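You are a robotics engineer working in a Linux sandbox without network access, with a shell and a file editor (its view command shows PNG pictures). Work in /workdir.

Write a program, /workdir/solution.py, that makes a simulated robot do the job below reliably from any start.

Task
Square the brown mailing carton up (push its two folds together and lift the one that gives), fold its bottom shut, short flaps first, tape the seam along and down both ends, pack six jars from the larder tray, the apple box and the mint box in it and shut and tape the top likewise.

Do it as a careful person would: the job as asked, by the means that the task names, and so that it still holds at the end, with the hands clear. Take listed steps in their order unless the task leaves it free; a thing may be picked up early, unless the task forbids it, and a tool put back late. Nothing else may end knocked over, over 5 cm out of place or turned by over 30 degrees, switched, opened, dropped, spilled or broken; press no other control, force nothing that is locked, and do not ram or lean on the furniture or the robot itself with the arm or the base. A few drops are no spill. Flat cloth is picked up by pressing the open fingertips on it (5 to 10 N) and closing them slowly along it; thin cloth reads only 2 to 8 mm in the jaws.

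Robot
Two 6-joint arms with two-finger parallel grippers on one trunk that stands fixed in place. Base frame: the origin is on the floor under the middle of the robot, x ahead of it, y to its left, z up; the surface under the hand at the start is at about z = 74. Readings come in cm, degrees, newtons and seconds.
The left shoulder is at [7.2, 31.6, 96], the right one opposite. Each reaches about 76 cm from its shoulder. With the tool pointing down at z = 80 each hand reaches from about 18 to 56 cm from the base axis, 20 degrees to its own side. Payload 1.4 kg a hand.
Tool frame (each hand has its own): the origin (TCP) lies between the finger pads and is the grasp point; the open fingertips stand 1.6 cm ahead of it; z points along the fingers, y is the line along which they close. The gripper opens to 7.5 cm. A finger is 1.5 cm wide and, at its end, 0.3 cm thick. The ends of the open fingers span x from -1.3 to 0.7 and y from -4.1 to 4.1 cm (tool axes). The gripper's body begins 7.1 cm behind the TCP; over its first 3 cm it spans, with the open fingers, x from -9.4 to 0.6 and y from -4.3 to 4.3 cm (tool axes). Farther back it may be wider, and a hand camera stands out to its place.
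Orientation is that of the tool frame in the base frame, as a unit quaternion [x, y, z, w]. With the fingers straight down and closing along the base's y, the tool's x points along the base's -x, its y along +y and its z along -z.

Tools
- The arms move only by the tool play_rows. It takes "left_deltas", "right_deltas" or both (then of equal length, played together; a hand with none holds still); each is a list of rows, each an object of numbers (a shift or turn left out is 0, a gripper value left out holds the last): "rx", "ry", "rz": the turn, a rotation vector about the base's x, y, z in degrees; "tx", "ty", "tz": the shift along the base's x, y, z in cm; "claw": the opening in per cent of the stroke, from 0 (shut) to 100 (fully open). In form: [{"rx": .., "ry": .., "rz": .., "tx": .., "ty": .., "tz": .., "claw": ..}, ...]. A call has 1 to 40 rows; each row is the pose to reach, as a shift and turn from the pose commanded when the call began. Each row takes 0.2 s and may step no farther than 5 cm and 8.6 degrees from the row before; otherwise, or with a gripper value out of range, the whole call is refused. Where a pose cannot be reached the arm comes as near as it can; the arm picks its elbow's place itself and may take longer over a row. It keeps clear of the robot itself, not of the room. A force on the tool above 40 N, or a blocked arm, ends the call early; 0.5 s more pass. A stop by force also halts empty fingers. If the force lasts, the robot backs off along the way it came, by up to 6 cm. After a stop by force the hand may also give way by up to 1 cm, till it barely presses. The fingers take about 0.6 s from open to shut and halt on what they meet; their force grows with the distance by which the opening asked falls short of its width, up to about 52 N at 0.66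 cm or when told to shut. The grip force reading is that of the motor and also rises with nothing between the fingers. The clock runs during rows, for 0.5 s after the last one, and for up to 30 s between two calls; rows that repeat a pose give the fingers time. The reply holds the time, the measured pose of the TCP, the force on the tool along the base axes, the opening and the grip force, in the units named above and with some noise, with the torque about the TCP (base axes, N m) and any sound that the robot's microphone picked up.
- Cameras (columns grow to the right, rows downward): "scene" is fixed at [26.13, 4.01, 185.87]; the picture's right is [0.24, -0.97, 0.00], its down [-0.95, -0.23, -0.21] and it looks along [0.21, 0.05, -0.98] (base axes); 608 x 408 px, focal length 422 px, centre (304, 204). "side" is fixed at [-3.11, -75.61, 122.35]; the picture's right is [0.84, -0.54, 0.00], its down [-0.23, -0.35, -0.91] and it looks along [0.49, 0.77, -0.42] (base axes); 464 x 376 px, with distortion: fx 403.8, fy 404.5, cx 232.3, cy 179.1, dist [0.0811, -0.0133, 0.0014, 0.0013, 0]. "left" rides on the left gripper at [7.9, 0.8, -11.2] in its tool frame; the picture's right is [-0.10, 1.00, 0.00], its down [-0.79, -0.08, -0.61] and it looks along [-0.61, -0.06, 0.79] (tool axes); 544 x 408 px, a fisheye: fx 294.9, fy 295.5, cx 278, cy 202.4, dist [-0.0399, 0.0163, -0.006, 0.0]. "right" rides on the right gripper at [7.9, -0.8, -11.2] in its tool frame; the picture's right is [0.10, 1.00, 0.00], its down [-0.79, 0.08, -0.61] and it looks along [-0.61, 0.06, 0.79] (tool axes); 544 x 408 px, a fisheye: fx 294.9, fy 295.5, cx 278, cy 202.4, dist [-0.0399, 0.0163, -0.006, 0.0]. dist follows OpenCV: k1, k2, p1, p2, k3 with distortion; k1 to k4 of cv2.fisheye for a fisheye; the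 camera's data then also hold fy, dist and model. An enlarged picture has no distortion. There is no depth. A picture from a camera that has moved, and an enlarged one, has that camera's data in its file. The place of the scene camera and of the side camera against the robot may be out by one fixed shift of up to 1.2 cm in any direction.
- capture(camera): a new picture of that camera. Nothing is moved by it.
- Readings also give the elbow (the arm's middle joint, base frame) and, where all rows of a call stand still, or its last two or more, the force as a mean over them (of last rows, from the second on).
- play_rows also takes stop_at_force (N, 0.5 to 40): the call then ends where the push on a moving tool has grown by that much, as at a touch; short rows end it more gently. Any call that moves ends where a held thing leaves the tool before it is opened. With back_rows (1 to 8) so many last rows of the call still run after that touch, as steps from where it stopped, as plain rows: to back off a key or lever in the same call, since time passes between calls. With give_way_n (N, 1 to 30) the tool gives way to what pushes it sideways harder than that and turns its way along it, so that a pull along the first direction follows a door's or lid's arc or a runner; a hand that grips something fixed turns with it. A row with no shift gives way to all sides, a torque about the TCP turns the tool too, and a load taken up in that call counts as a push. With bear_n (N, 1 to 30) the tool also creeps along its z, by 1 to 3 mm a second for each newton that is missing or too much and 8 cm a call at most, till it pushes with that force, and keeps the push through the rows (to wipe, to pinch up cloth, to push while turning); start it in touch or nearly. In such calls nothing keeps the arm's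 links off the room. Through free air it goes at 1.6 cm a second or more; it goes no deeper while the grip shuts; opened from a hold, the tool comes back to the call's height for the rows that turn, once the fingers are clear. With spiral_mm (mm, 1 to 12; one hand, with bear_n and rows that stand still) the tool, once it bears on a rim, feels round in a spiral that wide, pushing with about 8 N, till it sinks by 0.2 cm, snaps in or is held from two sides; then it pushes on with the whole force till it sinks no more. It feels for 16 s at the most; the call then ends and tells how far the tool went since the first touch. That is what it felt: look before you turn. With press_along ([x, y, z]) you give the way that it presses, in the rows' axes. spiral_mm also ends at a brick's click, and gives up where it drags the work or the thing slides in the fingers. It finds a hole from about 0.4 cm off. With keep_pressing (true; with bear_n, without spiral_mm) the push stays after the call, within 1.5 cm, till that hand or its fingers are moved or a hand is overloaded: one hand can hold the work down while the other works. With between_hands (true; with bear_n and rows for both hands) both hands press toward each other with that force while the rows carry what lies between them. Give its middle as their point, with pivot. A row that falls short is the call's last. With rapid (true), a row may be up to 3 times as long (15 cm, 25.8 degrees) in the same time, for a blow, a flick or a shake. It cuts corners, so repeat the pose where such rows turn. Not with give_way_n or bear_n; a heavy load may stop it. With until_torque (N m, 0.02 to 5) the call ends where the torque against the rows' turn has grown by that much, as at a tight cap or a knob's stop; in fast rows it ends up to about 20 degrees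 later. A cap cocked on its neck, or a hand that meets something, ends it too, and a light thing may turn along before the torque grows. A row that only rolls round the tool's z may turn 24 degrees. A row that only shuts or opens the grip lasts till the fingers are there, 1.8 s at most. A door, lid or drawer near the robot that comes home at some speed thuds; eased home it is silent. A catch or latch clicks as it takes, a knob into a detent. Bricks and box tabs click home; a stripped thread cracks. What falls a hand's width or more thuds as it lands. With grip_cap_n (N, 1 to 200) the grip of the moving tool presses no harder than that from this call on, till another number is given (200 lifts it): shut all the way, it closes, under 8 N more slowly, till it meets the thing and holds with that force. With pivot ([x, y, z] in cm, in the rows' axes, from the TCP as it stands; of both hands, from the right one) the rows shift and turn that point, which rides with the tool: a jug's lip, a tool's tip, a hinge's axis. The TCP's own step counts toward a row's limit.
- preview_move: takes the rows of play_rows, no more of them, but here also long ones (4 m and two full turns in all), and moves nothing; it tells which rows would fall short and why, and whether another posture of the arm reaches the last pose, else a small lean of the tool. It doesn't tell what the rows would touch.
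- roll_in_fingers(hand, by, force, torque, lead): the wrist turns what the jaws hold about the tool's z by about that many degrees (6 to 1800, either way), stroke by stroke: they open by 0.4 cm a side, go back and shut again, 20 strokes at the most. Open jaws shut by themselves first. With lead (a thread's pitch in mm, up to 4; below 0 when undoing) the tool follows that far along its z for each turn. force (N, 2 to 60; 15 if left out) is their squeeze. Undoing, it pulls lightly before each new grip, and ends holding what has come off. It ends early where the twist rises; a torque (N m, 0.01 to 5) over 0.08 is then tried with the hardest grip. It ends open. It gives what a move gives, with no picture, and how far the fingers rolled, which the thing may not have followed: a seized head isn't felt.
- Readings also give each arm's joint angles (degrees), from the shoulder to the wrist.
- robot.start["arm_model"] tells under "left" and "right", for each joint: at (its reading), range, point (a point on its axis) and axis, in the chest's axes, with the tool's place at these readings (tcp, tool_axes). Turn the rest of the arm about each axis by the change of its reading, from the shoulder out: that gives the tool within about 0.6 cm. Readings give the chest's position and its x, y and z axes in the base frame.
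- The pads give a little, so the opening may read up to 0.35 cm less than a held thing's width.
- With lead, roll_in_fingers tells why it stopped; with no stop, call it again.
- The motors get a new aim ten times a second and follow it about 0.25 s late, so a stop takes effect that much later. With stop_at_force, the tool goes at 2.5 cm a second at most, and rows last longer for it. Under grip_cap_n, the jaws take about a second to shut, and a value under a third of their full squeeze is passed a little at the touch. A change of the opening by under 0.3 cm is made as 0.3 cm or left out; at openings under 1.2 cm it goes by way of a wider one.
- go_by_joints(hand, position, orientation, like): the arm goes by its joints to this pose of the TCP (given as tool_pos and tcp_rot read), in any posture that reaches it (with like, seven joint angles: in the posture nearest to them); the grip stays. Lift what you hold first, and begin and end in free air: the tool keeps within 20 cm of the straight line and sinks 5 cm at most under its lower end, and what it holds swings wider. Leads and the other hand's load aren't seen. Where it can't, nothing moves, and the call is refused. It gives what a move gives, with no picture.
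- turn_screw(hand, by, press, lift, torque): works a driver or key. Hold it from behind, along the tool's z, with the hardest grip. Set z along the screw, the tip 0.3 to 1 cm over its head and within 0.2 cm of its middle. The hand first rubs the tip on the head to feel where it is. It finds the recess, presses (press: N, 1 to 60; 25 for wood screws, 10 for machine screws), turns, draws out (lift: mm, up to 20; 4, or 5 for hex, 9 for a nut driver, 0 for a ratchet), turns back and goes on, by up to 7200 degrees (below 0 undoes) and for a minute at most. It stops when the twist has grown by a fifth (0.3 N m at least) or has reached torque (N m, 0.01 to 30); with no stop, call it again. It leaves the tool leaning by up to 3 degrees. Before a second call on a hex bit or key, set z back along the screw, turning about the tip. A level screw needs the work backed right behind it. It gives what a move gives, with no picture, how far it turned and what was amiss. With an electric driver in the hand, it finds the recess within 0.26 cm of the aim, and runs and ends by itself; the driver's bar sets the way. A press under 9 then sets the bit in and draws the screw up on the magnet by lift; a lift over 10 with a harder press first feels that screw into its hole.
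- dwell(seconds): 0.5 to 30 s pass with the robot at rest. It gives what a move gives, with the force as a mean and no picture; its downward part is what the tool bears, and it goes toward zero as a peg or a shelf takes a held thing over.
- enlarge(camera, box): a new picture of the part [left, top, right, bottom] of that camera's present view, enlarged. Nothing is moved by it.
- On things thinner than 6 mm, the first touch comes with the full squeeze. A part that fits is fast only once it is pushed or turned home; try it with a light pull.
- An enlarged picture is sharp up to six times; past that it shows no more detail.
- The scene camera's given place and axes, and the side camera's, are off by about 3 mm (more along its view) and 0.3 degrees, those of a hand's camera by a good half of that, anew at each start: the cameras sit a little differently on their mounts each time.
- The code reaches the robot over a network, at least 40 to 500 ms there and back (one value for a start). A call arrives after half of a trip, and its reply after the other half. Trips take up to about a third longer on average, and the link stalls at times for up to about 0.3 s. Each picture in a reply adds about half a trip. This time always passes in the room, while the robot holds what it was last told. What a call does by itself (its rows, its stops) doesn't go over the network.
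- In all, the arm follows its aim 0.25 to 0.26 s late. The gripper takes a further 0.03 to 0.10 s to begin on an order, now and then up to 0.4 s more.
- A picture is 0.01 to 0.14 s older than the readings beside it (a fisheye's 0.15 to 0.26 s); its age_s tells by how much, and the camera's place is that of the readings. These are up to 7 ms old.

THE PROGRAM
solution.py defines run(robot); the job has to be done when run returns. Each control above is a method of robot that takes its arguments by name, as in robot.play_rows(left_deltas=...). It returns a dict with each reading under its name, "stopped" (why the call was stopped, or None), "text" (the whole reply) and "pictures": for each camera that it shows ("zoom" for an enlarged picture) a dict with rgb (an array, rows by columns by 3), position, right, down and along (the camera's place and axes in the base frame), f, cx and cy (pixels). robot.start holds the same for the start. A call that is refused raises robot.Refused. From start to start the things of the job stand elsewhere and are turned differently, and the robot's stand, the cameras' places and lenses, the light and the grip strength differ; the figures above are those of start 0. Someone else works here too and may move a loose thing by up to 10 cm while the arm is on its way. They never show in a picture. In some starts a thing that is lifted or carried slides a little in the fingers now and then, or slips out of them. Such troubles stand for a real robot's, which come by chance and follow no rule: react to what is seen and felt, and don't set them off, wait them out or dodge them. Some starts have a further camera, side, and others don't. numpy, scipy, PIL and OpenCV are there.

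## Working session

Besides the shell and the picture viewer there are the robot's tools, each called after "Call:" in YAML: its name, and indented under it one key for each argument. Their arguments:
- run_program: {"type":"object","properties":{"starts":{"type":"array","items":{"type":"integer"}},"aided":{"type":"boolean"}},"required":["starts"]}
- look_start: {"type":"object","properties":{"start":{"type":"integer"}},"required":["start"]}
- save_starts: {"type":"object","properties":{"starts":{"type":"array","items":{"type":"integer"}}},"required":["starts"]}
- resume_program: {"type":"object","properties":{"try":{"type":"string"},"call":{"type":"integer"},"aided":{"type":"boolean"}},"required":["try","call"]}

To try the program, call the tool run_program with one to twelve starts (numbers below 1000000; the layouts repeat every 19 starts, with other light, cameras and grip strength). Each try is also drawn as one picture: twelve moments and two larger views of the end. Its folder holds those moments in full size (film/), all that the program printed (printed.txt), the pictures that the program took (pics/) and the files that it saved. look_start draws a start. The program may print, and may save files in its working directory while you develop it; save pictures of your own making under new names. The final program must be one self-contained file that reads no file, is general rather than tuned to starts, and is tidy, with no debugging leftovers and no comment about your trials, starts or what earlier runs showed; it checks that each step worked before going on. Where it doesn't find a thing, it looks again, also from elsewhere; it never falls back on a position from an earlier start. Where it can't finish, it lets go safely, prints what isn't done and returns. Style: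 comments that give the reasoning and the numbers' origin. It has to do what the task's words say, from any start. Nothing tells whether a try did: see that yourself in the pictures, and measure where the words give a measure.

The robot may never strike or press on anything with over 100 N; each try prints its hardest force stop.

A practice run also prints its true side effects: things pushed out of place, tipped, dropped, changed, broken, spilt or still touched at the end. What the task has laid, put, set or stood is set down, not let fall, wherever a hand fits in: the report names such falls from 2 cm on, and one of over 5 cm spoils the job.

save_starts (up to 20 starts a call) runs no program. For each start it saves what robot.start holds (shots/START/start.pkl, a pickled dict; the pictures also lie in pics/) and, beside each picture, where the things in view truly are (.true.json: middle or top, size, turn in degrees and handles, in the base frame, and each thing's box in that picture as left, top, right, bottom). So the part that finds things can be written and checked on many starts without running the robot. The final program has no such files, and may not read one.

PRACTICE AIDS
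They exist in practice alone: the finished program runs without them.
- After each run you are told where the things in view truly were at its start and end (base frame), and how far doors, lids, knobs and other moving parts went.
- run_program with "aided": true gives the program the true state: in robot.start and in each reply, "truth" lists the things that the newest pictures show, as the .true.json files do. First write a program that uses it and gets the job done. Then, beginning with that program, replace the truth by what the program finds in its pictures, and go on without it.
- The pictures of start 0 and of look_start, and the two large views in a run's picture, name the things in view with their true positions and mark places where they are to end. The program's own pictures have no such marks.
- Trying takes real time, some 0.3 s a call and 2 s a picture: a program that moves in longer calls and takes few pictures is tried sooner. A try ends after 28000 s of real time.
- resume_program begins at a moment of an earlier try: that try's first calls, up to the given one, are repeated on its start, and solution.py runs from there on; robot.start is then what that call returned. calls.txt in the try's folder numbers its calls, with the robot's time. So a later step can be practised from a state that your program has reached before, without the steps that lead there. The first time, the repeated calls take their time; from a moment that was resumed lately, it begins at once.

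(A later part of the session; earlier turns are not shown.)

```bash
cd /workdir && cat src/h_bench.py
```

```text
# ------------------------------------------------------------ handling things

PARK = {s: Pose((14, 56 * hand_sign(s), 98), down(60 * hand_sign(s))) for s in SIDES}
READY = {s: Pose((27, 42 * hand_sign(s), 100), down(20 * hand_sign(s), 15)) for s in SIDES}
BOXES = {"apple box": "red", "mint box": "green"}


class Bench:
    """What stands on the bench, and the handling of single things."""

    def __init__(self, robot):
        self.rig = Rig(robot)
        self.things = self.rig.obstacles
        self.in_hand = {}

    @property
    def carton(self):
        return self.things["carton"]

    def loose(self, kind=Thing):
        return [t for t in self.things.values() if isinstance(t, kind)]

    # ---- looking

    def map(self):
        bench = map_bench(self.rig)
        middle = bench.seen & (np.abs(bench.points[..., 1]) < 45) & (np.abs(bench.points[..., 0] - 55) < 20)
        bench.wood = self.rig.wood["scene"] = wood_tint(bench.rgb[middle])
        return bench

    def survey(self):
        rig = self.rig
        rig.move(**PARK, step=4.5, turn=8.2)
        bench = self.map()
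        inside = np.abs(find_flat_carton(bench).inv()(bench.points))
        calibrate(rig, bench, bench.seen & ((inside[..., 0] > FLAT_WIDE / 2 + 3) | (inside[..., 1] > FLAT_LONG / 2 + 3)))
        self.corner = vec(*find_bench_edges(bench))
        # The instruction card stands at the back of the bench, 52 cm or more behind its edge.
        self.things["card"] = Block(Pose((self.corner[0] + 57, 0, TABLE)), (10, 200, 70))
        rig.move(**PARK, step=4.5, turn=8.2)
        self.take_stock(self.map())

    def support(self, points):
        """How far these points are inside the bench's front edge and right end."""
        return np.min(np.atleast_2d(points)[:, :2] - self.corner)

    def on_bench(self, point, depth=56):
        """The things of the job stand within 50 cm of the bench's edge and 112 cm of its right end; a fall may add 6."""
        return self.support(point) > 0 and np.all(point[:2] < self.corner + (depth, depth + 62))

    def take_stock(self, bench):
        """Finds the things of the job on a map of the bench, and what that doesn't show from the hands."""
        def find(things, floor=TABLE, others=()):
            poses, middle = [], vec(*self.corner + (25, 56), TABLE)
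            for view, near, half in itertools.chain([(bench, middle, 56)], self.wide_views(middle)):
                for _, pose in things[0].rests[0].sightings(view, near, half, floor, others):
                    if self.on_bench(pose.p, 50) and all(np.linalg.norm(pose.p - p.p) > 3 for p in poses):
                        poses.append(pose)
                if len(poses) >= len(things):
                    break
            else:
                raise Failed("cannot find the " + things[-1].name)
            for thing, pose in zip(things, poses):
                self.things[thing.name], thing.pose = thing, pose
            return things

        self.things["carton"] = tube(find_flat_carton(bench), FLAT)
        gun = find([Gun("tape gun")])
        places_ = [jar.centre for jar in find([Jar("jar %d" % k) for k in range(1, 7)], TABLE + TRAY_FLOOR, gun)]
        low, high = np.min(places_, 0)[:2], np.max(places_, 0)[:2]
        self.things["tray"] = Block(Pose((*(low + high) / 2, TABLE + 0.7)), (*high - low + 10, 1.4))
        for name, colour in BOXES.items():
            find([Box(name, colour)], TABLE, gun)

    def over_carton(self, point):
        return not self.carton.lying and np.all(np.abs(self.carton.pose.inv()(point)[:2]) < (HALF_LONG, HALF_WIDE))

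    def in_carton(self, point):
        return self.over_carton(point) and self.carton.height == ON_BOTTOM and self.carton.angles[FIRST] < 30

    def in_tray(self, point):
        """How far a point is inside the tray's rim."""
        tray = self.things["tray"]
        return np.min((tray.half - np.abs(tray.pose.inv()(point)))[:2])

    def floor_under(self, point):
        if self.over_carton(point):
            return TABLE + (FLOOR if self.in_carton(point) else self.carton.height + 0.25)
        return TABLE + TRAY_FLOOR * (self.in_tray(point) > 0)

    def search(self, thing, view, near, half, fallen=False):
        """Where a view shows a thing within half cm of a place, not counting the others: None if it doesn't."""
        others = [t for t in self.loose() if t is not thing and not t.fallen]
        hidden = [t for t in others if fallen or not isinstance(t, type(thing))]
        floor, fits = TABLE if fallen else self.floor_under(near), []
        for rest in thing.rests if fallen else [thing.rest]:
            for score, pose in rest.sightings(view, near, half, floor, hidden, [thing.pose] * (not fallen), self.on_bench):
                centre = pose(thing.middle)
                if self.on_bench(centre) and all(np.linalg.norm(centre - t.centre) > 3 for t in others):
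                    # Of the poses that look the same, the one nearest to the last; and on the surface that is there.
                    turn = rotvec(thing.pose.R @ pose.R.T)[2] * (rest is thing.rest)
                    pose = pose.turned(EZ, rest.period * round(turn / rest.period) if rest.period else turn, centre)
                    sight = centre - view.pose.p
                    fits.append((score, pose.shifted(sight / sight[2] * (self.floor_under(centre) - floor))))
        self.note("fits", thing.name, [(round(float(s), 2), p(thing.middle).round(1).tolist()) for s, p in fits[:6]])
        return max(fits, key=lambda f: f[0] if fallen else -change(f[1], thing.pose), default=(0, None))[1]

    def clear_view(self, poses):
        for side, arm in self.rig.arms.items():
            if not arm.push.any():
                self.rig.travel(side, poses[side])

    def wide_views(self, near):
        """Views of the bench with the place that each is searched round: from above, then from a hand held high."""
        self.clear_view(PARK)
        yield self.map(), vec(*self.corner + (25, 56), TABLE), 62
        for point in [near] + [vec(self.corner[0] + x, y, TABLE) for x in (28, 12) for y in (-55, -20, 20, 50)]:
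            side = SIDES[int(point[1] < 0)]
            toward = heading(point - vec(6, 30 * hand_sign(side), 0))
            self.make_way(side)
            self.rig.travel(side, eased(side, Pose((*(point - 8 * level(toward))[:2], 101), down(toward))), 100)
            yield self.rig.look(side), point, 28

    def refind(self, thing, side=None):
        """Looks where a thing is now, and tells how far it has moved: from the hand over it, else from above with the
        hands out of the way, and at last all over the bench, in whatever way it may lie."""
        rig, found = self.rig, None
        if side and not thing.fallen:
            found = self.search(thing, rig.look(side), thing.centre, 7)
        if found is None and not thing.fallen:
            self.clear_view(READY)
            found = self.search(thing, rig.close_up(thing.centre, 26), thing.centre, 20)
        if found is None:
            thing.fallen = True
            found = next(filter(None, (self.search(thing, *view, True) for view in self.wide_views(thing.centre))), None)
        if found is None:
            raise Failed("cannot find the " + thing.name)
        moved, thing.pose, thing.fallen = change(thing.pose, found), found, False
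        return moved

    # ---- room

    def margins(self, work, ignore=()):
        """One by one: the support, the room to the joint limits (4 degrees count as 1 cm), and the distance to other things."""
        if len(work.feet):
            yield self.support(work.feet)
        for side, pose, _ in work.holds:
            yield self.rig.arms[side].room(pose) / 4
            yield own_room(side, pose)
        others = [thing for name, thing in self.things.items() if name not in ignore]
        for balls in itertools.chain(work.shapes, (arm_and_hand(*hold) for hold in work.holds)):
            yield min(thing.distance(balls) for thing in others)

    def opening(self, thing, grip, pose):
        """The claw for going round a thing; there is little room in the carton."""
        return claw_for(thing.jaws(grip) + (1.2 if self.in_carton(pose(thing.middle)) else 3))

    def reach(self, side, thing, grip, pose=None):
        """The margins for taking a thing by a grip, or for setting it down so at another place."""
        pose = pose or thing.pose
        hold, claw = pose @ grip, self.opening(thing, grip, pose)
        hand = placed(hold, hand_shape(round(STROKE * claw / 100, 1)))
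        yield 5 * (np.min(hand[:, 2] - hand[:, 3]) - TABLE)       # half a centimetre over the bench is ample
        holds = [hold, hold.shifted(HOVER * EZ)] + [backed_off(hold, HOVER)] * underhand(hold)
        yield from self.margins(Work([(side, pose, claw) for pose in holds], [], []), (thing.name, "tray", "bench"))

    def handiest(self, side, thing, grips, pose=None):
        """The first of these grips that is handy, or else the best one; and its margin."""
        return best(grips, lambda g: self.reach(side, thing, g, pose), 1.0)

    def free_places(self, thing, rests, count=40):
        """Poses in which a thing would have room on the bench or on the tray, the nearest first."""
        others = [t for name, t in self.things.items() if name not in (thing.name, "tray", "bench")]
        radius = np.linalg.norm(thing.balls[:, :3] - thing.middle, axis=1).max()
        near = Pose((min(thing.centre[0], 42), thing.centre[1], TABLE))
        points = (p.p for p in places(np.arange(20, 61, 3), np.arange(-60, 61, 3), [0], near))
        points = (p for p in points if self.support(p) > 5 and abs(self.in_tray(p)) > 3.2 and not self.over_carton(p)
                  and min(t.distance(np.array([[*p + 3 * EZ, min(radius, 6)]])) for t in others) > 1.5)
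        for point in itertools.islice(points, count):
            for rest, yaw in itertools.product(rests, range(0, 360, 30)):
                pose = place(*point[:2], yaw, self.floor_under(point)) @ rest.pose
                if min(t.distance(thing.shape(pose)) for t in others) > 1.5:
                    yield pose

    # ---- taking and putting

    def take(self, side, thing, grips):
        """Lifts a thing by the first grip that is handy, and tells which that was; None if there is none."""
        rig, arm, rest, misses = self.rig, self.rig.arms[side], thing.rest, 0
        for _ in range(6):
            grip, margin = self.handiest(side, thing, grips)
            if margin < 0.4 or thing.rest is not rest:
                return None
            claw, above = self.opening(thing, grip, thing.pose), backed_off(thing.pose @ grip, HOVER)
            rig.travel(side, above, claw)
            # A gun on edge is placed better by the scene camera than by the hand's slanting view.
            if not isinstance(rest, Askew) and self.refind(thing, side) > 1.2:
                continue
            hold = thing.pose @ grip
            rig.travel(side, above, claw)
            rig.move(**{side: backed_off(hold, 3.5)}, step=2)
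            if not rig.move(**{side: hold}, step=1, hold=1, stop_at_force=18):
                rig.move(**{side: hold}, claw=0, hold=2, grip_cap_n=thing.squeeze)
                if abs(arm.gap - thing.jaws(grip)) < 0.6:
                    thing.home = thing.home or thing.pose
                    self.in_hand[side] = self.things.pop(thing.name), grip
                    arm.carry(thing.shape(grip.inv()), grip.inv()(thing.middle), thing.weight, arm.gap)
                    rig.move(**{side: hold.shifted(HOVER * EZ)}, step=2)
                    return grip
            rig.move(**{side: arm.aim}, claw=claw, hold=1, grip_cap_n=200)
            rig.move(**{side: backed_off(hold, HOVER)}, step=2)
            thing.fallen, misses = True, misses + 1
            if misses == 2:
                break
            self.refind(thing)
        raise Failed("cannot get hold of the " + thing.name)

    def lower(self, side, hold):
        """Sinks a held thing to just over its place; tells whether it got there, or nearly so if it hangs lower than it did."""
        touched = self.rig.move(**{side: hold.shifted(0.8 * EZ)}, step=1.5, stop_at_force=14)
        return not touched or self.rig.arms[side].at.p[2] - hold.p[2] < self.in_hand[side][0].slack

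    def let_go(self, side, pose, opening=2.0):
        """Stands the held thing down from just over its place, opens the fingers and lifts them off it."""
        rig, arm = self.rig, self.rig.arms[side]
        thing, grip = self.in_hand.pop(side)
        hold = pose @ grip
        arm.carry()
        self.things[thing.name], thing.pose = thing, pose
        thing.fallen = isinstance(thing.rest, Askew)      # it may go over from there
        # Heights are known to 0.35 cm; the arm yields by that much at about 6 N.
        hold = Pose((*hold.p[:2], max(hold.p[2] - 0.3, arm.aim.p[2] - (0.2 if arm.adrift else 1.1))), hold.R)
        rig.move(**{side: hold}, step=0.5, hold=1)
        rig.move(**{side: arm.aim}, claw=claw_for(thing.jaws(grip) + opening), hold=2, grip_cap_n=200)
        rig.move(**{side: backed_off(hold, 3)}, step=2)

    def put(self, side, pose, anyhow=False):
        """Sets the held thing down at a pose; anyhow, on whatever it meets there."""
        thing, grip = self.in_hand[side]
        hold, self.rig.arms[side].held = pose @ grip, thing.shape(grip.inv())
        self.rig.travel(side, hold.shifted(HOVER * EZ))
        if not self.lower(side, hold) and not anyhow:
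            raise Failed("something is in the way of the " + thing.name)
        self.let_go(side, pose)
        self.rig.move(**{side: backed_off(self.rig.arms[side].aim, HOVER - 3)})

    def usable(self, thing, pose, holds=None):
        """Those of the holds (side, grip), or of all that there are, by which a thing can be handled at this pose."""
        holds = itertools.product(SIDES, thing.grips()) if holds is None else holds
        return (hold for hold in holds if all(m > 0.5 for m in self.reach(hold[0], thing, hold[1], pose)))

    def make_way(self, side):
        """Takes the other hand aside, unless it holds something down."""
        other = SIDES[side == "left"]
        if not self.rig.arms[other].push.any():
            self.rig.travel(other, READY[other])

    def drag(self, thing):
        """Rubber fingertips on a thing hold better than it does on the bench: draws it to where it can be gripped."""
        def room(shift):
            yield self.support(thing.centre + shift) - 3
            yield from self.margins(Work([], [thing.shape(thing.pose.shifted(t * shift)) for t in (0.4, 0.7, 1)], []), (thing.name, "bench"))
            # Toward the middle of the arms' reach, and where there is a choice of grips.
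            choice = len(list(itertools.islice(self.usable(thing, thing.pose.shifted(0.8 * shift), holds), 6)))
            yield 1 - abs((thing.centre + shift)[0] - 40) / 40 + choice / 4

        def margins(hold):
            side, first = hold
            yield from self.margins(Work([(side, first.shifted(d), 0) for d in (0 * EZ, shift, 4 * EZ)], [], []), (thing.name,))
            yield 2 * thing.distance(arm_and_hand(side, first.shifted(2 * EZ), 0))

        rig, holds = self.rig, list(itertools.product(SIDES, thing.grips()))
        shift, spare = best((d * level(h) for d in (6, 10, 14, 18) for h in range(0, 360, 15)), room)
        (side, first), margin = best(((side, tip_at(thing.top, down(toward + roll, lean, toward))) for lean in range(0, 61, 10)
                                      for side in SIDES for toward in range(-90, 91, 30) for roll in (0, 45, -45, 90, -90)), margins)
        self.note("drag", thing.name, side, thing.top, shift, first.R[:, 2], margin)
        if margin < 0.5 or spare < -1:
            raise Failed("the %s is out of reach" % thing.name)
        self.make_way(side)
        rig.travel(side, first.shifted(4 * EZ), 0)
        rig.move(**{side: first.shifted(2 * EZ)}, step=1)
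        first = first.shifted((rig.feel({side: first.shifted(0.8 * EZ)}, most=2.3).get(side, -2) + 0.8) * EZ)
        # Twice its weight, and the 2.5 N that the joints' friction takes.
        press = min(2 * thing.weight + 2.5, 7)
        rig.move(**{side: first}, push=-press * EZ, rows=2)
        thing.home, thing.pose, thing.fallen = thing.home or thing.pose, thing.pose.shifted(shift), True
        rig.move(**{side: first.shifted(shift)}, push=(2.5 + press / 2) * unit(shift) - press * EZ, step=1)
        rig.move(**{side: first.shifted(shift + 5 * EZ)}, push=0)
        self.refind(thing)

    def shift(self, thing, goals):
        """Moves a thing to one of these poses; or else to a place where it can be gripped anew to get there."""
        def best_move(poses):
            return best(((pose, hold) for pose in poses for hold in now), lambda m: itertools.chain(
                self.reach(m[1][0], thing, m[1][1], m[0]), self.reach(m[1][0], thing, m[1][1])), 1.2)

        now = list(self.usable(thing, thing.pose))
        move, margin = best_move(goals)
        if now and margin <= 0.5:
            last = list({h: 0 for goal in goals[::1 + len(goals) // 12] for h in self.usable(thing, goal)})
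            rests = list(dict.fromkeys([*thing.rests[:2], thing.rest]))
            move, margin = best_move(p for p in self.free_places(thing, rests) if any(self.usable(thing, p, last)))
        self.note("shift", thing.name, len(now), margin, move and (move[1][0], move[0](thing.middle).round(1), move[0].R[2].round(1)))
        if margin <= 0.5:
            return self.drag(thing)
        pose, (side, grip) = move
        self.make_way(side)
        if self.take(side, thing, [grip]):
            self.put(side, pose)
        if thing.fallen:
            self.refind(thing)

    def bring(self, thing, goal):
        for _ in range(5):
            if change(thing.pose, goal) <= 2:
                return
            self.shift(thing, [goal])
        raise Failed("the %s cannot be brought to its place" % thing.name)

    def fetch(self, side, thing, grips):
        """Lifts a thing by one of these grips; if it lies on its side or too far off, it is first set down anew."""
        for _ in range(6):
            grip = thing.rest is thing.rests[0] and self.take(side, thing, grips)
            if grip:
                return grip
            goals = (p for p in self.free_places(thing, thing.rests[:1]) if self.handiest(side, thing, grips, p)[1] > 0.9)
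            self.shift(thing, list(itertools.islice(goals, 200)))
        raise Failed("the %s is out of reach" % thing.name)

    def right_gun(self, gun):
        """Brings the gun to lie on its plate within reach. Set down at up to 50 degrees from that, it goes over by itself;
        from its hub it gets there by way of standing on its roll and roller."""
        def roomy(pose):
            return any(all(m > 2 for m in self.reach(side, gun, grip, pose)) for side in SIDES for grip in (HANDLE_GRIPS[0], TAPE_GRIP))

        for _ in range(9):
            self.note("right gun", gun.pose(HUB), gun.pose.R[2])
            if gun.rest is gun.rests[0] and any(self.usable(gun, gun.pose)):
                return
            flat = list(filter(roomy, self.free_places(gun, gun.rests[:1], 60)))
            goals = [tilted(pose, angle) for angle in (0, 22, 36, 50) for pose in flat]
            if gun.pose.R[2, 2] < -0.4:
                goals += self.free_places(gun, [Askew(ON_ROLL[1])], 60)
            self.shift(gun, goals)
        raise Failed("the tape gun cannot be laid on its plate")

    def withdraw(self, side):
        """Frees a hand and takes it clear. What it still holds is set down; what it has lost is noted as fallen."""
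        rig, arm = self.rig, self.rig.arms[side]
        arm.contact = TIP
        if side in self.in_hand and arm.jaws and not arm.lost_load():
            thing, grip = self.in_hand[side]
            thing.pose = arm.at @ grip.inv()
            rig.move(**{side: arm.aim.shifted(2 * EZ)}, push=0, step=1)
            pose, margin = best(self.free_places(thing, thing.rests), lambda p: self.reach(side, thing, grip, p), 1.2)
            self.put(side, pose if margin > 0.4 else thing.home, anyhow=True)
        elif side in self.in_hand:
            thing, grip = self.in_hand.pop(side)
            self.things[thing.name], thing.fallen = thing, True
            thing.pose = place(*(arm.at @ grip.inv()).p[:2], 0) @ thing.rests[0].pose
        pinching = arm.gap > 0.15 and arm.claw < 1
        arm.carry()
        if pinching or arm.adrift or arm.push.any():
            rig.move(**{side: arm.aim}, claw=claw_for(arm.gap + 1.2) if pinching else None, push=0, rows=3, grip_cap_n=200)
            # Flaps spring up round the fingers that leave them, so over the carton the hand rises till it is clear of any.
            tip, rise = arm.at(TIP), 2.5
            if "carton" in self.things and self.over_carton(tip):
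                rise = max(rise, TABLE + self.carton.height + HINGE_TO_EDGE + 1.5 - tip[2])
            rig.move(**{side: eased(side, arm.aim.shifted(rise * EZ), room=2)}, step=1, hold=1)
            arm.catch_up()
        rig.travel(side, READY[side])
```

```bash
cd /workdir && cat src/b_robot.py src/f_plan.py
```

```text
# -------------------------------------------------------------------- motion

class ArmModel:
    """Where a tool truly is at given joint readings.

    Its 14 numbers: six joint offsets, the shift and the tilt of the arm's foot, and the shift of the camera on its mount.
    """
    USUAL = np.r_[0, 0.4, np.zeros(8), -0.9, np.zeros(3)]
    SPREAD = np.r_[0.4, 0.4, 0.5, 2.5, 2.0, 2.5, 1.5, 1.5, 0.4, 0.3, 0.3, 0.18, 0.18, 0.18]
    SOFT = vec(0.19, 0.19, 0.22, 5.4, 5.6, 6.0)         # degrees that a motor lags its aim for each N m
    GIVE = vec(0.04, 0.025, 0.07, 0.34, 0.51, 0.5)      # degrees that a joint yields behind its motor for each N m
    WEIGHTS = (11.8, 9.8, 6.9, 8.8)                     # N: upper arm, forearm, wrist, hand

    def __init__(self, side, numbers=None):
        self.side = side
        self.numbers = self.USUAL.copy() if numbers is None else numbers
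        foot, tilt = vec(6, 30 * hand_sign(side), 92), from_rotvec([*self.numbers[9:11], 0])
        self.foot = Pose(foot - tilt @ foot + self.numbers[6:9], tilt)
        self.mount = Pose(self.numbers[11:14])

    def torques(self, q, forces=()):
        """Joint torques (N m) of the arm's own weight, and of outside forces given as (point on the tool, force)."""
        shoulder, elbow, pitch, centre, tool = arm_frames(self.side, q)
        s = hand_sign(self.side)
        across = level(90 - s * q[0])
        origins = np.array([vec(6, 30 * s, 0), shoulder, elbow, pitch, centre, centre])
        axes = np.array([-s * EZ, across, across, across, s * np.cross(unit(centre - pitch), across), -s * tool.R[:, 2]])

        def of(point, force):
            return np.sum(np.cross(point - origins, force) * axes, 1) / 100

        middles = [(shoulder + elbow) / 2, (elbow + pitch) / 2, (pitch + centre) / 2, centre + 7 * tool.R[:, 2]]
        own = sum(of(p, -w * EZ) * (np.arange(6) <= k + 1) for k, (p, w) in enumerate(zip(middles, self.WEIGHTS)))
        return own, sum((of(tool(p), f) for p, f in forces), np.zeros(6))

    def true_pose(self, q, read, lag=0.0):
        """The motors' lag behind their aim tells the outside torques, and so how far the joints yield to them."""
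        bent = q + self.numbers[:6] + self.GIVE * (self.torques(q)[0] - lag / self.SOFT)
        return self.foot @ arm_frames(self.side, bent)[-1] @ arm_frames(self.side, q)[-1].inv() @ read

    def joints_for(self, pose, forces=()):
        """The motors' aim that brings the tool to a true pose against outside forces."""
        q = solve_arm(self.side, self.foot.inv() @ pose)[0]
        own, outside = self.torques(q, forces)
        return q - self.numbers[:6] - self.GIVE * (own + outside) - self.SOFT * outside


class Arm:
    """One arm: aim and at are true poses, told and read are the same in the motors' terms.

    It bears a load (point on the tool, weight) and pushes with a force at its contact point.
    """

    def __init__(self, side, reply):
        self.side, self.model, self.told = side, ArmModel(side), None
        self.contact, self.push, self.adrift = TIP, np.zeros(3), False
        self.carry()
        self.take(reply)
        self.aim, self.claw = self.at, 100.0

    def carry(self, balls=np.zeros((0, 4)), point=np.zeros(3), weight=0.0, jaws=0.0):
        self.held, self.load, self.jaws = balls, (point, weight), jaws

    def lost_load(self):
        """Fingers that lose their load close further, or halt with no force."""
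        return self.jaws > 0 and (self.gap < 0.8 * self.jaws - 0.1 or self.grip < 3)

    def shape(self, pose=None, claw=None):
        """The arm, the hand and what it holds as balls."""
        pose = pose or self.aim
        claw = 100 * self.gap / STROKE if self.jaws else self.claw if claw is None else claw
        return np.vstack([arm_and_hand(self.side, pose, claw), placed(pose, self.held)])

    def take(self, reply):
        s = self.side
        self.q = np.delete(np.array(reply[s + "_joint angles"], float), 2)
        self.read = Pose(reply[s + "_tool_pos"], Rotation.from_quat(reply[s + "_tcp_rot"]).as_matrix())
        self.told = self.told or self.read
        self.lag = solve_arm(s, self.told)[0] - solve_arm(s, self.read)[0]
        self.at = self.model.true_pose(self.q, self.read, self.lag)
        self.force = np.array(reply[s + "_ft_force"], float)
        self.gap = float(reply[s + "_finger_gap"])
        self.grip = float(reply[s + "_finger_force"])

    def catch_up(self):
        """A stop leaves the motors' aim unknown by some millimetres; in free air they lag it only by the load."""
        self.lag = -self.model.SOFT * self.model.torques(self.q, [(self.load[0], -self.load[1] * EZ)])[1]
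        self.told = arm_frames(self.side, solve_arm(self.side, self.read)[0] + self.lag)[-1]
        self.at, self.adrift = self.model.true_pose(self.q, self.read, self.lag), False

    def refit(self, model):
        """Takes up a new model; the arm stays where it is."""
        self.model = model
        self.aim = self.at = model.true_pose(self.q, self.read, self.lag)

    def joints_for(self, pose, push):
        return self.model.joints_for(pose, [(self.load[0], -self.load[1] * EZ), (self.contact, -push)])

    def command(self, pose, push):
        return arm_frames(self.side, np.clip(self.joints_for(pose, push), LIMITS[:, 0] + 0.5, LIMITS[:, 1] - 0.5))[-1]

    def room(self, pose, push=np.zeros(3)):
        """Degrees to the nearest joint limit at this true pose."""
        q = self.joints_for(pose, push)
        return min(solve_arm(self.side, self.model.foot.inv() @ pose)[1], np.min(q - LIMITS[:, 0]), np.min(LIMITS[:, 1] - q))


class Rig:
    """The robot, driven by true poses in the scene camera's frame."""

    def __init__(self, robot):
        self.robot = robot
        self.arms = {s: Arm(s, robot.start) for s in SIDES}
        self.left, self.right = self.arms["left"], self.arms["right"]
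        self.obstacles = {"bench": Block(Pose((50, 0, TABLE - 20)), (200, 300, 40)),
                          "stand": STAND,
                          "trunk": Block(Pose((-11, 0, 110)), (20, 32, 60))}    # as far as preview_move tells
        self.scene_drop, self.wood, self.heard = 0.0, {}, ""
        self.scene = View(robot.start["pictures"]["scene"])

    def call(self, name, **args):
        try:
            reply = getattr(self.robot, name)(**args)
        except self.robot.Refused as refusal:
            for arm in self.arms.values():
                arm.told, arm.aim, arm.adrift = arm.read, arm.at, True
            raise Failed("a call was refused: %s" % refusal)
        if "left_tool_pos" in reply:
            # A row that falls short ends the call just as a stop does.
            reply["stopped"] = reply["stopped"] or "".join(re.findall(r"out of reach.*", reply["text"]))
            for arm in self.arms.values():
                if reply["stopped"]:
                    arm.told, arm.adrift = None, True
                arm.take(reply)
        self.heard += " ".join(re.findall(r"heard:(.*)", reply.get("text", "")))
        return reply

    def play(self, tracks, **options):
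        """Plays equally long lists of (pose, claw, push), one a hand; tells whether they ended at a touch that was asked for.

        The rows go on after one that falls short, and after a flap that slid between the fingers was reported as lost.
        """
        sides = list(tracks)
        todo = list(zip(*tracks.values()))
        if any(self.arms[s].room(tracks[s][-1][0]) < -25 for s in sides):
            raise Failed("the work is out of reach")
        while todo:
            # Any stop takes the push off both hands, so the idle one is told its place again.
            for side, arm in self.arms.items():
                if side not in sides and arm.push.any() and arm.told is arm.read:
                    sides, todo = sides + [side], [e + ((arm.aim, arm.claw, arm.push),) for e in todo]
            last, rows = [self.arms[s].told for s in sides], []
            for i, entries in enumerate(todo):
                told = [self.arms[s].command(pose, push) for s, (pose, _, push) in zip(sides, entries)]
                # Pushes and loads lengthen the motors' steps: split those that pass a row's limits.
                n = math.ceil(max(max(d / 4.9, a / 8.5, 0.01) for d, a in (p.gap(t) for p, t in zip(last, told))))
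                if rows and len(rows) + n > 40:
                    break
                rows += [([p.toward(t, (k + 1) / n) for p, t in zip(last, told)], i) for k in range(n)]
                last = told
            args, done = dict(options), rows[-1][1]
            for k, side in enumerate(sides):
                arm = self.arms[side]
                deltas = [np.r_[t[k].p - arm.told.p, rotvec(t[k].R @ arm.told.R.T), todo[i][k][1]] for t, i in rows]
                args[side + "_deltas"] = [dict(zip(("tx", "ty", "tz", "rx", "ry", "rz", "claw"), map(float, d))) for d in deltas]
                arm.told, (arm.aim, arm.claw, arm.push) = last[k], todo[done][k]
            stopped = self.call("play_rows", **args)["stopped"]
            lost = [side for side, arm in self.arms.items() if arm.lost_load()]
            if re.search("left the tool|out of reach", stopped) and not lost:
                row = re.search(r"row (\d+)", stopped)
                done = rows[min(int(row.group(1)), len(rows)) - 1][1] if row else 0
                todo = todo[done + 1:] or (todo[-1:] if len(todo) > 1 else [])
                if not todo and "out of reach" in stopped and any(change(self.arms[s].at, self.arms[s].aim) > 2.5 for s in sides):
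                    for arm in self.arms.values():
                        arm.aim, arm.push = arm.at, np.zeros(3)
                    raise Failed("an arm cannot get to its work")
            elif stopped or lost:
                pressing = any(arm.push.any() for arm in self.arms.values())
                for arm in self.arms.values():
                    arm.aim, arm.push = arm.at, np.zeros(3)
                if lost:
                    self.arms[lost[0]].carry()
                    raise Failed("a thing slipped out of the %s hand" % lost[0])
                if pressing or "stop_at_force" not in options:
                    raise Failed("an arm ran into something")
                return True
            else:
                todo = todo[done + 1:]
        return False

    def move(self, left=None, right=None, claw=None, push=None, step=3.0, turn=7.0, rows=1, hold=0, **options):
        """Straight moves through a pose or a list of poses; two hands pass their n-th poses together.

        claw and push are one value or one for each side; a push grows over the first leg.
        """
        goals = {s: g if isinstance(g, list) else [g] for s, g in zip(SIDES, (left, right)) if g is not None}
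        legs = max(len(g) for g in goals.values())
        claws, pushes = ({s: v.get(s) if isinstance(v, dict) else v for s in goals} for v in (claw, push))
        tracks = {s: [] for s in goals}
        last = {s: self.arms[s].aim for s in goals}
        for k in range(legs):
            nxt = {s: g[min(k, len(g) - 1)] for s, g in goals.items()}
            gaps = [last[s].gap(nxt[s]) for s in goals]
            n = max(rows, math.ceil(max(max(d / step, a / turn) for d, a in gaps)))
            for s in goals:
                arm = self.arms[s]
                c = arm.claw if claws[s] is None else claws[s]
                f = arm.push if pushes[s] is None else pushes[s] * np.ones(3)
                tracks[s] += [(last[s].toward(nxt[s], t), c, f + (arm.push - f) * (1 - t) * (k == 0))
                              for t in np.arange(1, n + 1) / n]
            last = nxt
        for track in tracks.values():
            track += track[-1:] * hold
        return self.play(tracks, **options)

    def clearance(self, side, pose, claw=None):
        """How far an arm at this pose would be from the nearest thing, the other arm included."""
        balls = self.arms[side].shape(pose, claw)
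        other = Balls(self.arms["right" if side == "left" else "left"].shape())
        return min(own_room(side, pose), *(o.distance(balls) for o in [*self.obstacles.values(), other]))

    def travel(self, side, goal, claw=None, margin=2.5):
        """Brings a hand to a pose through free air, rising or drawing back at either end as far as is needed."""
        arm = self.arms[side]
        start, claw = arm.aim, arm.claw if claw is None else claw
        if start is goal and claw == arm.claw and not arm.adrift:
            return
        wide = max(claw, arm.claw)
        ends = [(p, self.clearance(side, p, wide)) for p in (start, goal)]

        def ways_out(p):
            raised = [eased(side, p.shifted(h * EZ)) for h in (4, 9, 15, 22)]
            return [p] + [r for r in raised + [p.shifted(-d * p.R[:, 2]) for d in (5, 10)] if solve_arm(side, r)[1] > 2]

        @functools.lru_cache(None)
        def spare(a, b):
            # Near its ends a path cannot keep more distance than the ends themselves do.
            return min(self.clearance(side, p, wide) + 0.2 - min(margin, *(c + 0.2 * p.gap(e)[0] for e, c in ends))
                       for p in glide(side, a, b))

        high = eased(side, Pose((30, 38 * hand_sign(side), 104), down(0, 20)))
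        routes = [[start, *[p for p in vias if p not in (None, start, goal)], goal]
                  for vias in itertools.product(ways_out(start), (None, high), ways_out(goal))]
        routes.sort(key=lambda r: sum(a.gap(b)[0] for a, b in zip(r, r[1:])))
        route = next((r for r in routes if all(spare(a, b) >= 0 for a, b in zip(r, r[1:]))), None)
        if route is None:
            route = max(routes, key=lambda r: min(spare(a, b) for a, b in zip(r, r[1:])))
            if min(spare(a, b) for a, b in zip(route, route[1:])) < 0.5 - margin:
                raise Failed("the %s arm has no free way" % side)
        path = [p for a, b in zip(route, route[1:]) for p in glide(side, a, b)]
        self.play({side: [(p, claw, np.zeros(3)) for p in path + path[-1:]]})
        if arm.adrift:
            arm.catch_up()

    def feel(self, poses, way=-EZ, most=1.5):
        """Feels for a surface that the hands should meet at these poses; tells how much sooner each one met it."""
        found = {}
        for depth in np.arange(0.2, most, 0.3):
            self.move(**{s: p.shifted(depth * way) for s, p in poses.items() if s not in found}, step=0.5)
            for side, pose in poses.items():
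                arm = self.arms[side]
                if side not in found and -arm.force @ way > 6:    # friction alone reads up to 4 N
                    found[side] = (pose(arm.contact) - arm.at(arm.contact)) @ way
            if len(found) == len(poses):
                break
        return found

    def _placed(self, camera, picture):
        view = View(picture)
        view.wood = self.wood.get(camera)
        if camera in SIDES:
            arm = self.arms[camera]
            view.pose = arm.at @ arm.model.mount @ arm.read.inv() @ view.pose
        elif camera == "scene":
            view.pose = view.pose.shifted(-self.scene_drop * EZ)
        return view

    def look(self, camera="scene"):
        return self._placed(camera, self.call("capture", camera=camera)["pictures"][camera])

    def zoom(self, camera, box):
        reply = self.call("enlarge", camera=camera, box=[int(round(b)) for b in box])
        return self._placed(camera, reply["pictures"]["zoom"])

    def close_up(self, point, half):
        """An enlarged scene picture that shows at least half cm round the point."""
        size = vec(*self.scene.rgb.shape[1::-1])
        reach = half * self.scene.f[0] / ((point - self.scene.pose.p) @ self.scene.pose.R[:, 2])
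        reach = size * min(reach / size[1], 0.5)
        middle = np.clip(self.scene.pixel(point), reach, size - reach)
        return self.zoom("scene", [*(middle - reach), *(middle + reach)])


# ------------------------------------------------------------------ planning

def best(candidates, margins, enough=2.0):
    """The first candidate with enough margin everywhere, or else the one whose least margin is greatest; and that margin."""
    found, most = None, -np.inf
    for candidate in candidates:
        least = np.inf
        for margin in margins(candidate):
            least = min(least, margin)
            if least <= most:
                break
        else:
            found, most = candidate, least
            if most >= enough:
                break
    return found, most


def places(xs, ys, yaws, near):
    """Poses on a grid at the height of a given one, the nearest to it first."""
    poses = [(x, y, yaw) for x in xs for y in ys for yaw in yaws]
    poses.sort(key=lambda p: math.hypot(p[0] - near.p[0], p[1] - near.p[1], wrap(p[2] - heading(near.R[:, 0])) / 4))
    return (place(*p, near.p[2]) for p in poses)


class Work:
    """The room that a stage of the job takes, in the carton's frame: holds (side, pose, claw), loose shapes, and the
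    points that need the bench under them."""

    def __init__(self, holds, shapes, feet):
        self.holds, self.shapes, self.feet = holds, shapes, feet

    def at(self, frame):
        return Work([(s, frame @ p, c) for s, p, c in self.holds], [placed(frame, b) for b in self.shapes], frame(self.feet))


def squaring_work():
    holds = [("left", left_stop(1.2), 0), ("right", right_lift(2, 1.2), 100)] + [("right", right_lift(a), 100) for a in (50, 90)]
    holds += [("right", right_straddle(a), 100) for a in (92, 132)] + [(s, drag(s), 0) for s in SIDES]
    wall = lattice((-FLAT_WIDE / 2, -WIDE, 0), (FLAT_WIDE / 2, 0, 0))
    shapes = [lattice((-FLAT_WIDE / 2, -FLAT_LONG / 2, 0.5), (FLAT_WIDE / 2, FLAT_LONG / 2, 0.5)),
              placed(Pose((0, FLAT_LONG / 2, 0), rot(EX, -135)), wall)]
    return Work(holds, shapes, brick((-6, -FLAT_LONG / 2, 0), (6, FLAT_LONG / 2, 0)))


def raising_work(carton, goal, slant):
    path = raising(carton, goal, slant)
    poses = [path[0].shifted(-5 * path[0].R[:, 2]), *path[::2], goal @ flap_hold(carton.height, slant, 0)]
    return Work([("left", p, 60) for p in poses], [], [])


def sealing_work(height):
    guns = [gun_at(height, *p) for p in ((-16, -5, -10), (-10, 1.7, 0), (8, 1.2, 25), (12.55, -5, 50), (12.55, -5, 26))]
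    holds = [("right", short_fold(f, height, a), 0) for f in (NEAR, FAR) for a in (0, 45, 105)]
    holds += [("left", fork(f, height, a)[0], 60) for f in (FIRST, SECOND) for a in (0, 52, 90)]
    holds += [("right", bar(height, 0), 0), ("right", bar(height, 6), 0), ("right", pin(height), 0)]
    holds += [("right", g @ TAPE_GRIP, 30) for g in guns]
    holds += [("right", pose, 0) for pose in spreading(height)]
    if height == ON_BOTTOM:
        for k, slot in enumerate(SLOTS):
            hold = slot_pose(slot, JAR_HEIGHT if k < 6 else BOX[2]) @ top_grip(0, slot.lean)
            holds += [("left" if k < 6 else "right", hold.shifted(rise * EZ), 75) for rise in (0, 6)]
    body = lattice((-11.4, -7.9, 0), (11.4, 7.9, height + FLAP), 2.5)
    return Work(holds, [body] + [placed(g, Gun.balls) for g in guns], brick((-7, -3.5, 0), (7, 3.5, 0)) * (1.25 if height == ON_FLAPS else 1))


def laying_work():
    """In the frame of the spot over which the carton is laid down."""
    first, raised, last = BEFORE_PINCH @ Pose(PINCH), Pose((0, 3, PINCH_CLEAR)), Pose((0, 0, PINCH_LYING))
    holds = [(s, p, 0) for s in SIDES for p in (BEFORE_PINCH @ lid_drag(s), beside_pinch(s, first), pinch(s, raised),
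                                                pinch(s, last), beside_pinch(s, last))]
    return Work(holds, [lattice((-11.4, -9, 0), (11.4, 15, 18), 2.5)], brick((-8.7, -6, 0), (8.7, 3.4, 0)))
```

```bash
cd /workdir && cat src/dev.py | head -150; cat build.sh; ls exp; cat exp/x.py; cat exp/all.py
```

```text
# ---- dev helpers
FLUSH=1
import pickle, os, time, sys, io
np.set_printoptions(precision=2, suppress=True, linewidth=200)
NCALL = [0]; LAST = {}
import builtins
def print(*a, **k):
    if os.environ.get('DRY') or os.path.exists('/workdir/off.py') and os.getcwd()=='/workdir' and 'OFFLINE' in globals(): return builtins.print(*a, **k)
    with open('log.txt','a') as f: builtins.print(*a, file=f)
    if str(a[0]).startswith(('FAILED','DONE','Not done')): builtins.print(*a)
_call = Rig.call
def _counted(self, name, **a):
    r = _call(self, name, **a)
    NCALL[0] += 1
    if r.get('stopped'): print('  [%d] %s STOPPED: %s' % (NCALL[0], name, r['stopped'][:90]))
    if name == 'play_rows':
        for l in r['text'].split('\n'):
            if l.split(':')[0].split('_')[0] not in ('left','right','time','chest position','chest axes') and l.strip() and 'joints allow' not in l and not l.startswith('stop'): print('  [%d] |' % NCALL[0], l[:300])
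    if 'truth' in r:
        Rig.truth = r['truth']
        for x in Rig.truth: LAST[x['name']] = x
    if 'time' in r: Rig.time = r['time']
    with open('states.pkl', 'ab') as f: pickle.dump((NCALL[0], _plain(self.arms), Rig.truth), f)
    return r
Rig.call = _counted
Rig.truth = []; Rig.time = 0
_play = Rig.play
def _checked(self, tracks, **o):
    for s, tr in tracks.items():
        rooms = [self.arms[s].room(p, f) for p, c, f in tr]
        if min(rooms) < 0.5:
            k = int(np.argmin(rooms)); print('  [%d] LIMIT %s room %.1f at row %d/%d' % (NCALL[0] + 1, s, rooms[k], k, len(tr)), tr[k][0].p, self.arms[s].joints_for(tr[k][0], tr[k][2]).round(0))
    return _play(self, tracks, **o)
Rig.play = _checked
def show(rig, tag, sides=SIDES):
    for s in sides:
        a = rig.arms[s]
        print('[%d] %s %s aim' % (NCALL[0], tag, s[0]), a.aim.p.round(1), 'err', a.at.p - a.aim.p, rotvec(a.at.R @ a.aim.R.T).round(1), 'F', a.force.round(0), 'gap', a.gap, 'q', a.q.round(0).astype(int))
def truth(name, t=None):
    return [x for x in (t or Rig.truth) if x['name'] == name]
def tshow(tag=''):
    o = []
    for x in Rig.truth:
        n = x['name'].replace('brown mailing carton', 'C')
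        if 'now' in x: o.append('%s=%.0f' % (n[2:].replace(' flap','').replace(' bottom','B').replace(' top','T').replace(' wall','W'), x['now']))
        elif n in ('C', 'red tape gun'): o.append('%s %s yaw %.0f tilt %s' % (n, x['centre'], x['yaw'], x.get('tilt')))
    print('[%d] T %s:' % (NCALL[0], tag), '; '.join(sorted(o)))
def save(name, v):
    cv2.imwrite(name + '.png', cv2.cvtColor(v.rgb if isinstance(v, View) else v, cv2.COLOR_RGB2BGR))
NSNAP = [0]
def snap(rig, p, half=22, cams=('scene', 'side'), tag=''):
    for cam in cams:
        if cam in SIDES: z = rig.look(cam)
        elif cam == 'scene': z = rig.close_up(np.array(p, float), half)
        else:
            v = getattr(rig, 'sideview', None)
            if v is None: continue
            c = v.pixel(p); h = half * v.f[0] / np.linalg.norm(v.pose.p - p)
            H, W = v.rgb.shape[:2]
            hw, hh = min(h * W / H, W / 2), min(h, H / 2)
            c = np.clip(c, [hw, hh], [W - hw, H - hh])
            z = rig.zoom(cam, [c[0] - hw, c[1] - hh, c[0] + hw, c[1] + hh])
        save('s%02d_%s_%s' % (NSNAP[0], tag, cam), z); NSNAP[0] += 1
    tshow(tag)
def _plain(o):
    if isinstance(o, (Pose, View, Arm, ArmModel, Rig, Job)) or type(o).__module__ == Pose.__module__ and hasattr(o, '__dict__') and not isinstance(o, type):
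        return ('__obj__', type(o).__name__, {k: _plain(v) for k, v in o.__dict__.items() if k not in ('robot', 'left', 'right') or not isinstance(o, Rig)})
    if isinstance(o, dict): return {k: _plain(v) for k, v in o.items()}
    if isinstance(o, list): return [_plain(v) for v in o]
    if isinstance(o, tuple): return tuple(_plain(v) for v in o)
    return o
def _live(o):
    if isinstance(o, tuple) and len(o) == 3 and isinstance(o[0], str) and o[0] == '__obj__':
        c = globals()[o[1]]; x = c.__new__(c); x.__dict__.update({k: _live(v) for k, v in o[2].items()}); return x
    if isinstance(o, dict): return {k: _live(v) for k, v in o.items()}
    if isinstance(o, list): return [_live(v) for v in o]
    if isinstance(o, tuple): return tuple(_live(v) for v in o)
    return o
def checkpoint(job, name):
    job.rig.call('dwell', seconds=0.5)
    job.truth_ = Rig.truth
    pickle.dump((NCALL[0], _plain(job)), open('ck_%s.pkl' % name, 'wb'))
    print('CHECKPOINT', name, 'call', NCALL[0], 'time', Rig.time)
def begin(robot, run=None, name=None, at=None):
    if run is None:
        job = Job(robot)
        if 'side' in robot.start['pictures']: job.rig.sideview = View(robot.start['pictures']['side'])
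        return job
    NCALL[0], o = pickle.load(open('/workdir/runs/%s/ck_%s.pkl' % (run, name), 'rb'))
    job = _live(o); rig = job.rig
    rig.robot = robot; rig.left, rig.right = rig.arms['left'], rig.arms['right']
    for a in rig.arms.values():
        a.__dict__.setdefault('adrift',True); a.__dict__.setdefault('held',np.zeros((0,4)))
        if not hasattr(a,'push'): a.load, a.contact, a.push, a.lag = (np.zeros(3), 0.0), TIP, np.zeros(3), np.zeros(6)
    if not hasattr(rig,'obstacles'): rig.obstacles={"bench": Block(Pose((50, 0, TABLE - 20)), (200, 300, 40)),"stand": Block(Pose((0, 0, 80)), (32, 86, 8))}
    rig.obstacles=job.things
    rig.obstacles.update(stand=Block(Pose((0, 0, 80)), (32, 86, 8)),trunk=Block(Pose((-11, 0, 110)), (20, 32, 60)))
    Rig.truth = getattr(job, 'truth_', None) or robot.start.get('truth', [])
    if at:
        with open('/workdir/runs/%s/states.pkl' % at[0], 'rb') as f:
            while NCALL[0] != at[1] or f.tell() == 0: NCALL[0], arms, Rig.truth = pickle.load(f)
        rig.arms = _live(arms); rig.left, rig.right = rig.arms['left'], rig.arms['right']
    for x in Rig.truth: LAST[x['name']] = x
    return job
def jacobian(side, q):
    T0 = arm_frames(side, q)[-1]; J = np.zeros((6, 6))
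    for k in range(6):
        d = np.zeros(6); d[k] = 0.01; T = arm_frames(side, q + d)[-1]
        J[:, k] = np.r_[(T.p - T0.p) / 100, np.radians(rotvec(T.R @ T0.R.T))] / math.radians(0.01)
    return J

def tframe():
    t = truth('brown mailing carton inside')[0]
    return place(t['top'][0], t['top'][1], t['yaw'] + 90) @ Pose((4.2, -7.5, 0))
def theta():
    w = [x['now'] if 'back' not in x['name'] else 180 - x['now'] for x in Rig.truth if 'wall' in x['name']]
    return round(w[0], 1) if w else None
def tbox(T=None):
    """true frame of the carton: origin at the middle of the front wall's inner face; x to the top flaps, y to the left fold"""
    P = tparts(T)
    if '' not in P:
        for n, s in (('front bottom flap', 1), ('front top flap', -1)):
            if n in P: return place(*P[n]['pivot'][:2], wrap(heading(P[n]['axis']) + 90, 180)) @ Pose((4.8 * s, 0, 0))
        for n, s in (('back bottom flap', 1), ('back top flap', -1)):
            if n in P and P[n]['pivot'][2] < 76: return place(*P[n]['pivot'][:2], wrap(heading(P[n]['axis']) + 90, 180)) @ Pose((4.8 * s, 15.1, 0))
    t = P.get('') or LAST['brown mailing carton']
    return place(t['centre'][0], t['centre'][1], t['yaw'] + 90)
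def tgun():
    t = LAST.get('red tape gun') or dict(centre=[53.1,-31.4,76.9], yaw=15.0)
    return place(t['centre'][0], t['centre'][1], t['yaw'], t['centre'][2]) @ Pose((-2.33, -1.62, 0))
def wrench(arm):
    """outside force and torque (about TCP, base axes) from the motors' lag"""
    return np.linalg.solve(jacobian(arm.side, arm.q).T, -arm.lag / ArmModel.SOFT)
def tall(*words):
    for x in Rig.truth:
        if any(w in x['name'] for w in words): print('   ', {k: v for k, v in x.items() if k != 'box'})
def tstand():
    """true frame of the standing carton: on the table, x = long axis toward near-left"""
    t = truth('brown mailing carton')[0]; h = 135 + wrap(t['yaw'] - 135, 180)
    return place(*t['centre'][:2], h) @ Pose((0, -7.68 if t['centre'][2] > 83 else 7.68, 0))
def flaps(which='bottom'):
    return ' '.join('%s=%.0f' % (x['name'].split()[3][0].upper(), x['now']) for x in sorted(Rig.truth, key=lambda x: x['name']) if which + ' flap' in x['name'])
def arm_balls(side, pose, gap):
    return np.vstack([placed(pose, hand_shape(round(gap,1))), arm_shape(side, pose)])
def apart(a, b):
    return np.min(np.linalg.norm(a[:, None, :3] - b[None, :, :3], axis=-1) - a[:, None, 3] - b[None, :, 3])
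def flap_block(S, out, half, z, a):
    side = np.cross(EZ, out); F = Pose(half * out + z * EZ, np.column_stack([out, side, EZ])).turned(side, -a)
#!/bin/bash
# build.sh exp/file.py : dev build
cd /workdir; cat src/[a-z]_*.py src/dev.py $1 > solution.py; python3 -m py_compile solution.py
all.py
drops.py
e1.py
e10.py
e11.py
e12.py
e13.py
e14.py
e15.py
e16.py
e17.py
e18.py
e19.py
e2.py
e20.py
e21.py
e22.py
e23.py
e24.py
e25.py
e26.py
e27.py
e28.py
e29.py
e3.py
e30.py
e30_.py
e31.py
e32.py
e33.py
e34.py
e35.py
e4.py
e41.py
e41_.py
e42.py
e42_.py
e42d_.py
e44.py
e5.py
e50.py
e50_.py
e51.py
e51_.py
e52.py
e52_.py
e53.py
e53_.py
e54.py
e6.py
e7.py
e8.py
e9.py
flaps.py
flaps49.py
flip.py
mishaps.py
old_e_job.py
probe_begin.py
r.py
tape.py
x.py
_cp=Job.check_packed
def _cp2(self,side,thing):
    real=self.search
    def fake(t,view,near,half,fallen=False):
        if view.model=='fisheye':
            return (place(*(near+vec(4,1,0))[:2],30,TABLE+FLOOR)@t.rests[1].pose) if fallen else None
        return real(t,view,near,half,fallen)
    self.search=fake
    try: _cp(self,side,thing)
    finally: del self.search
Job.check_packed=_cp2
def run(robot):
    resume(robot,15)
def run(robot):
    resume(robot,99)
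```

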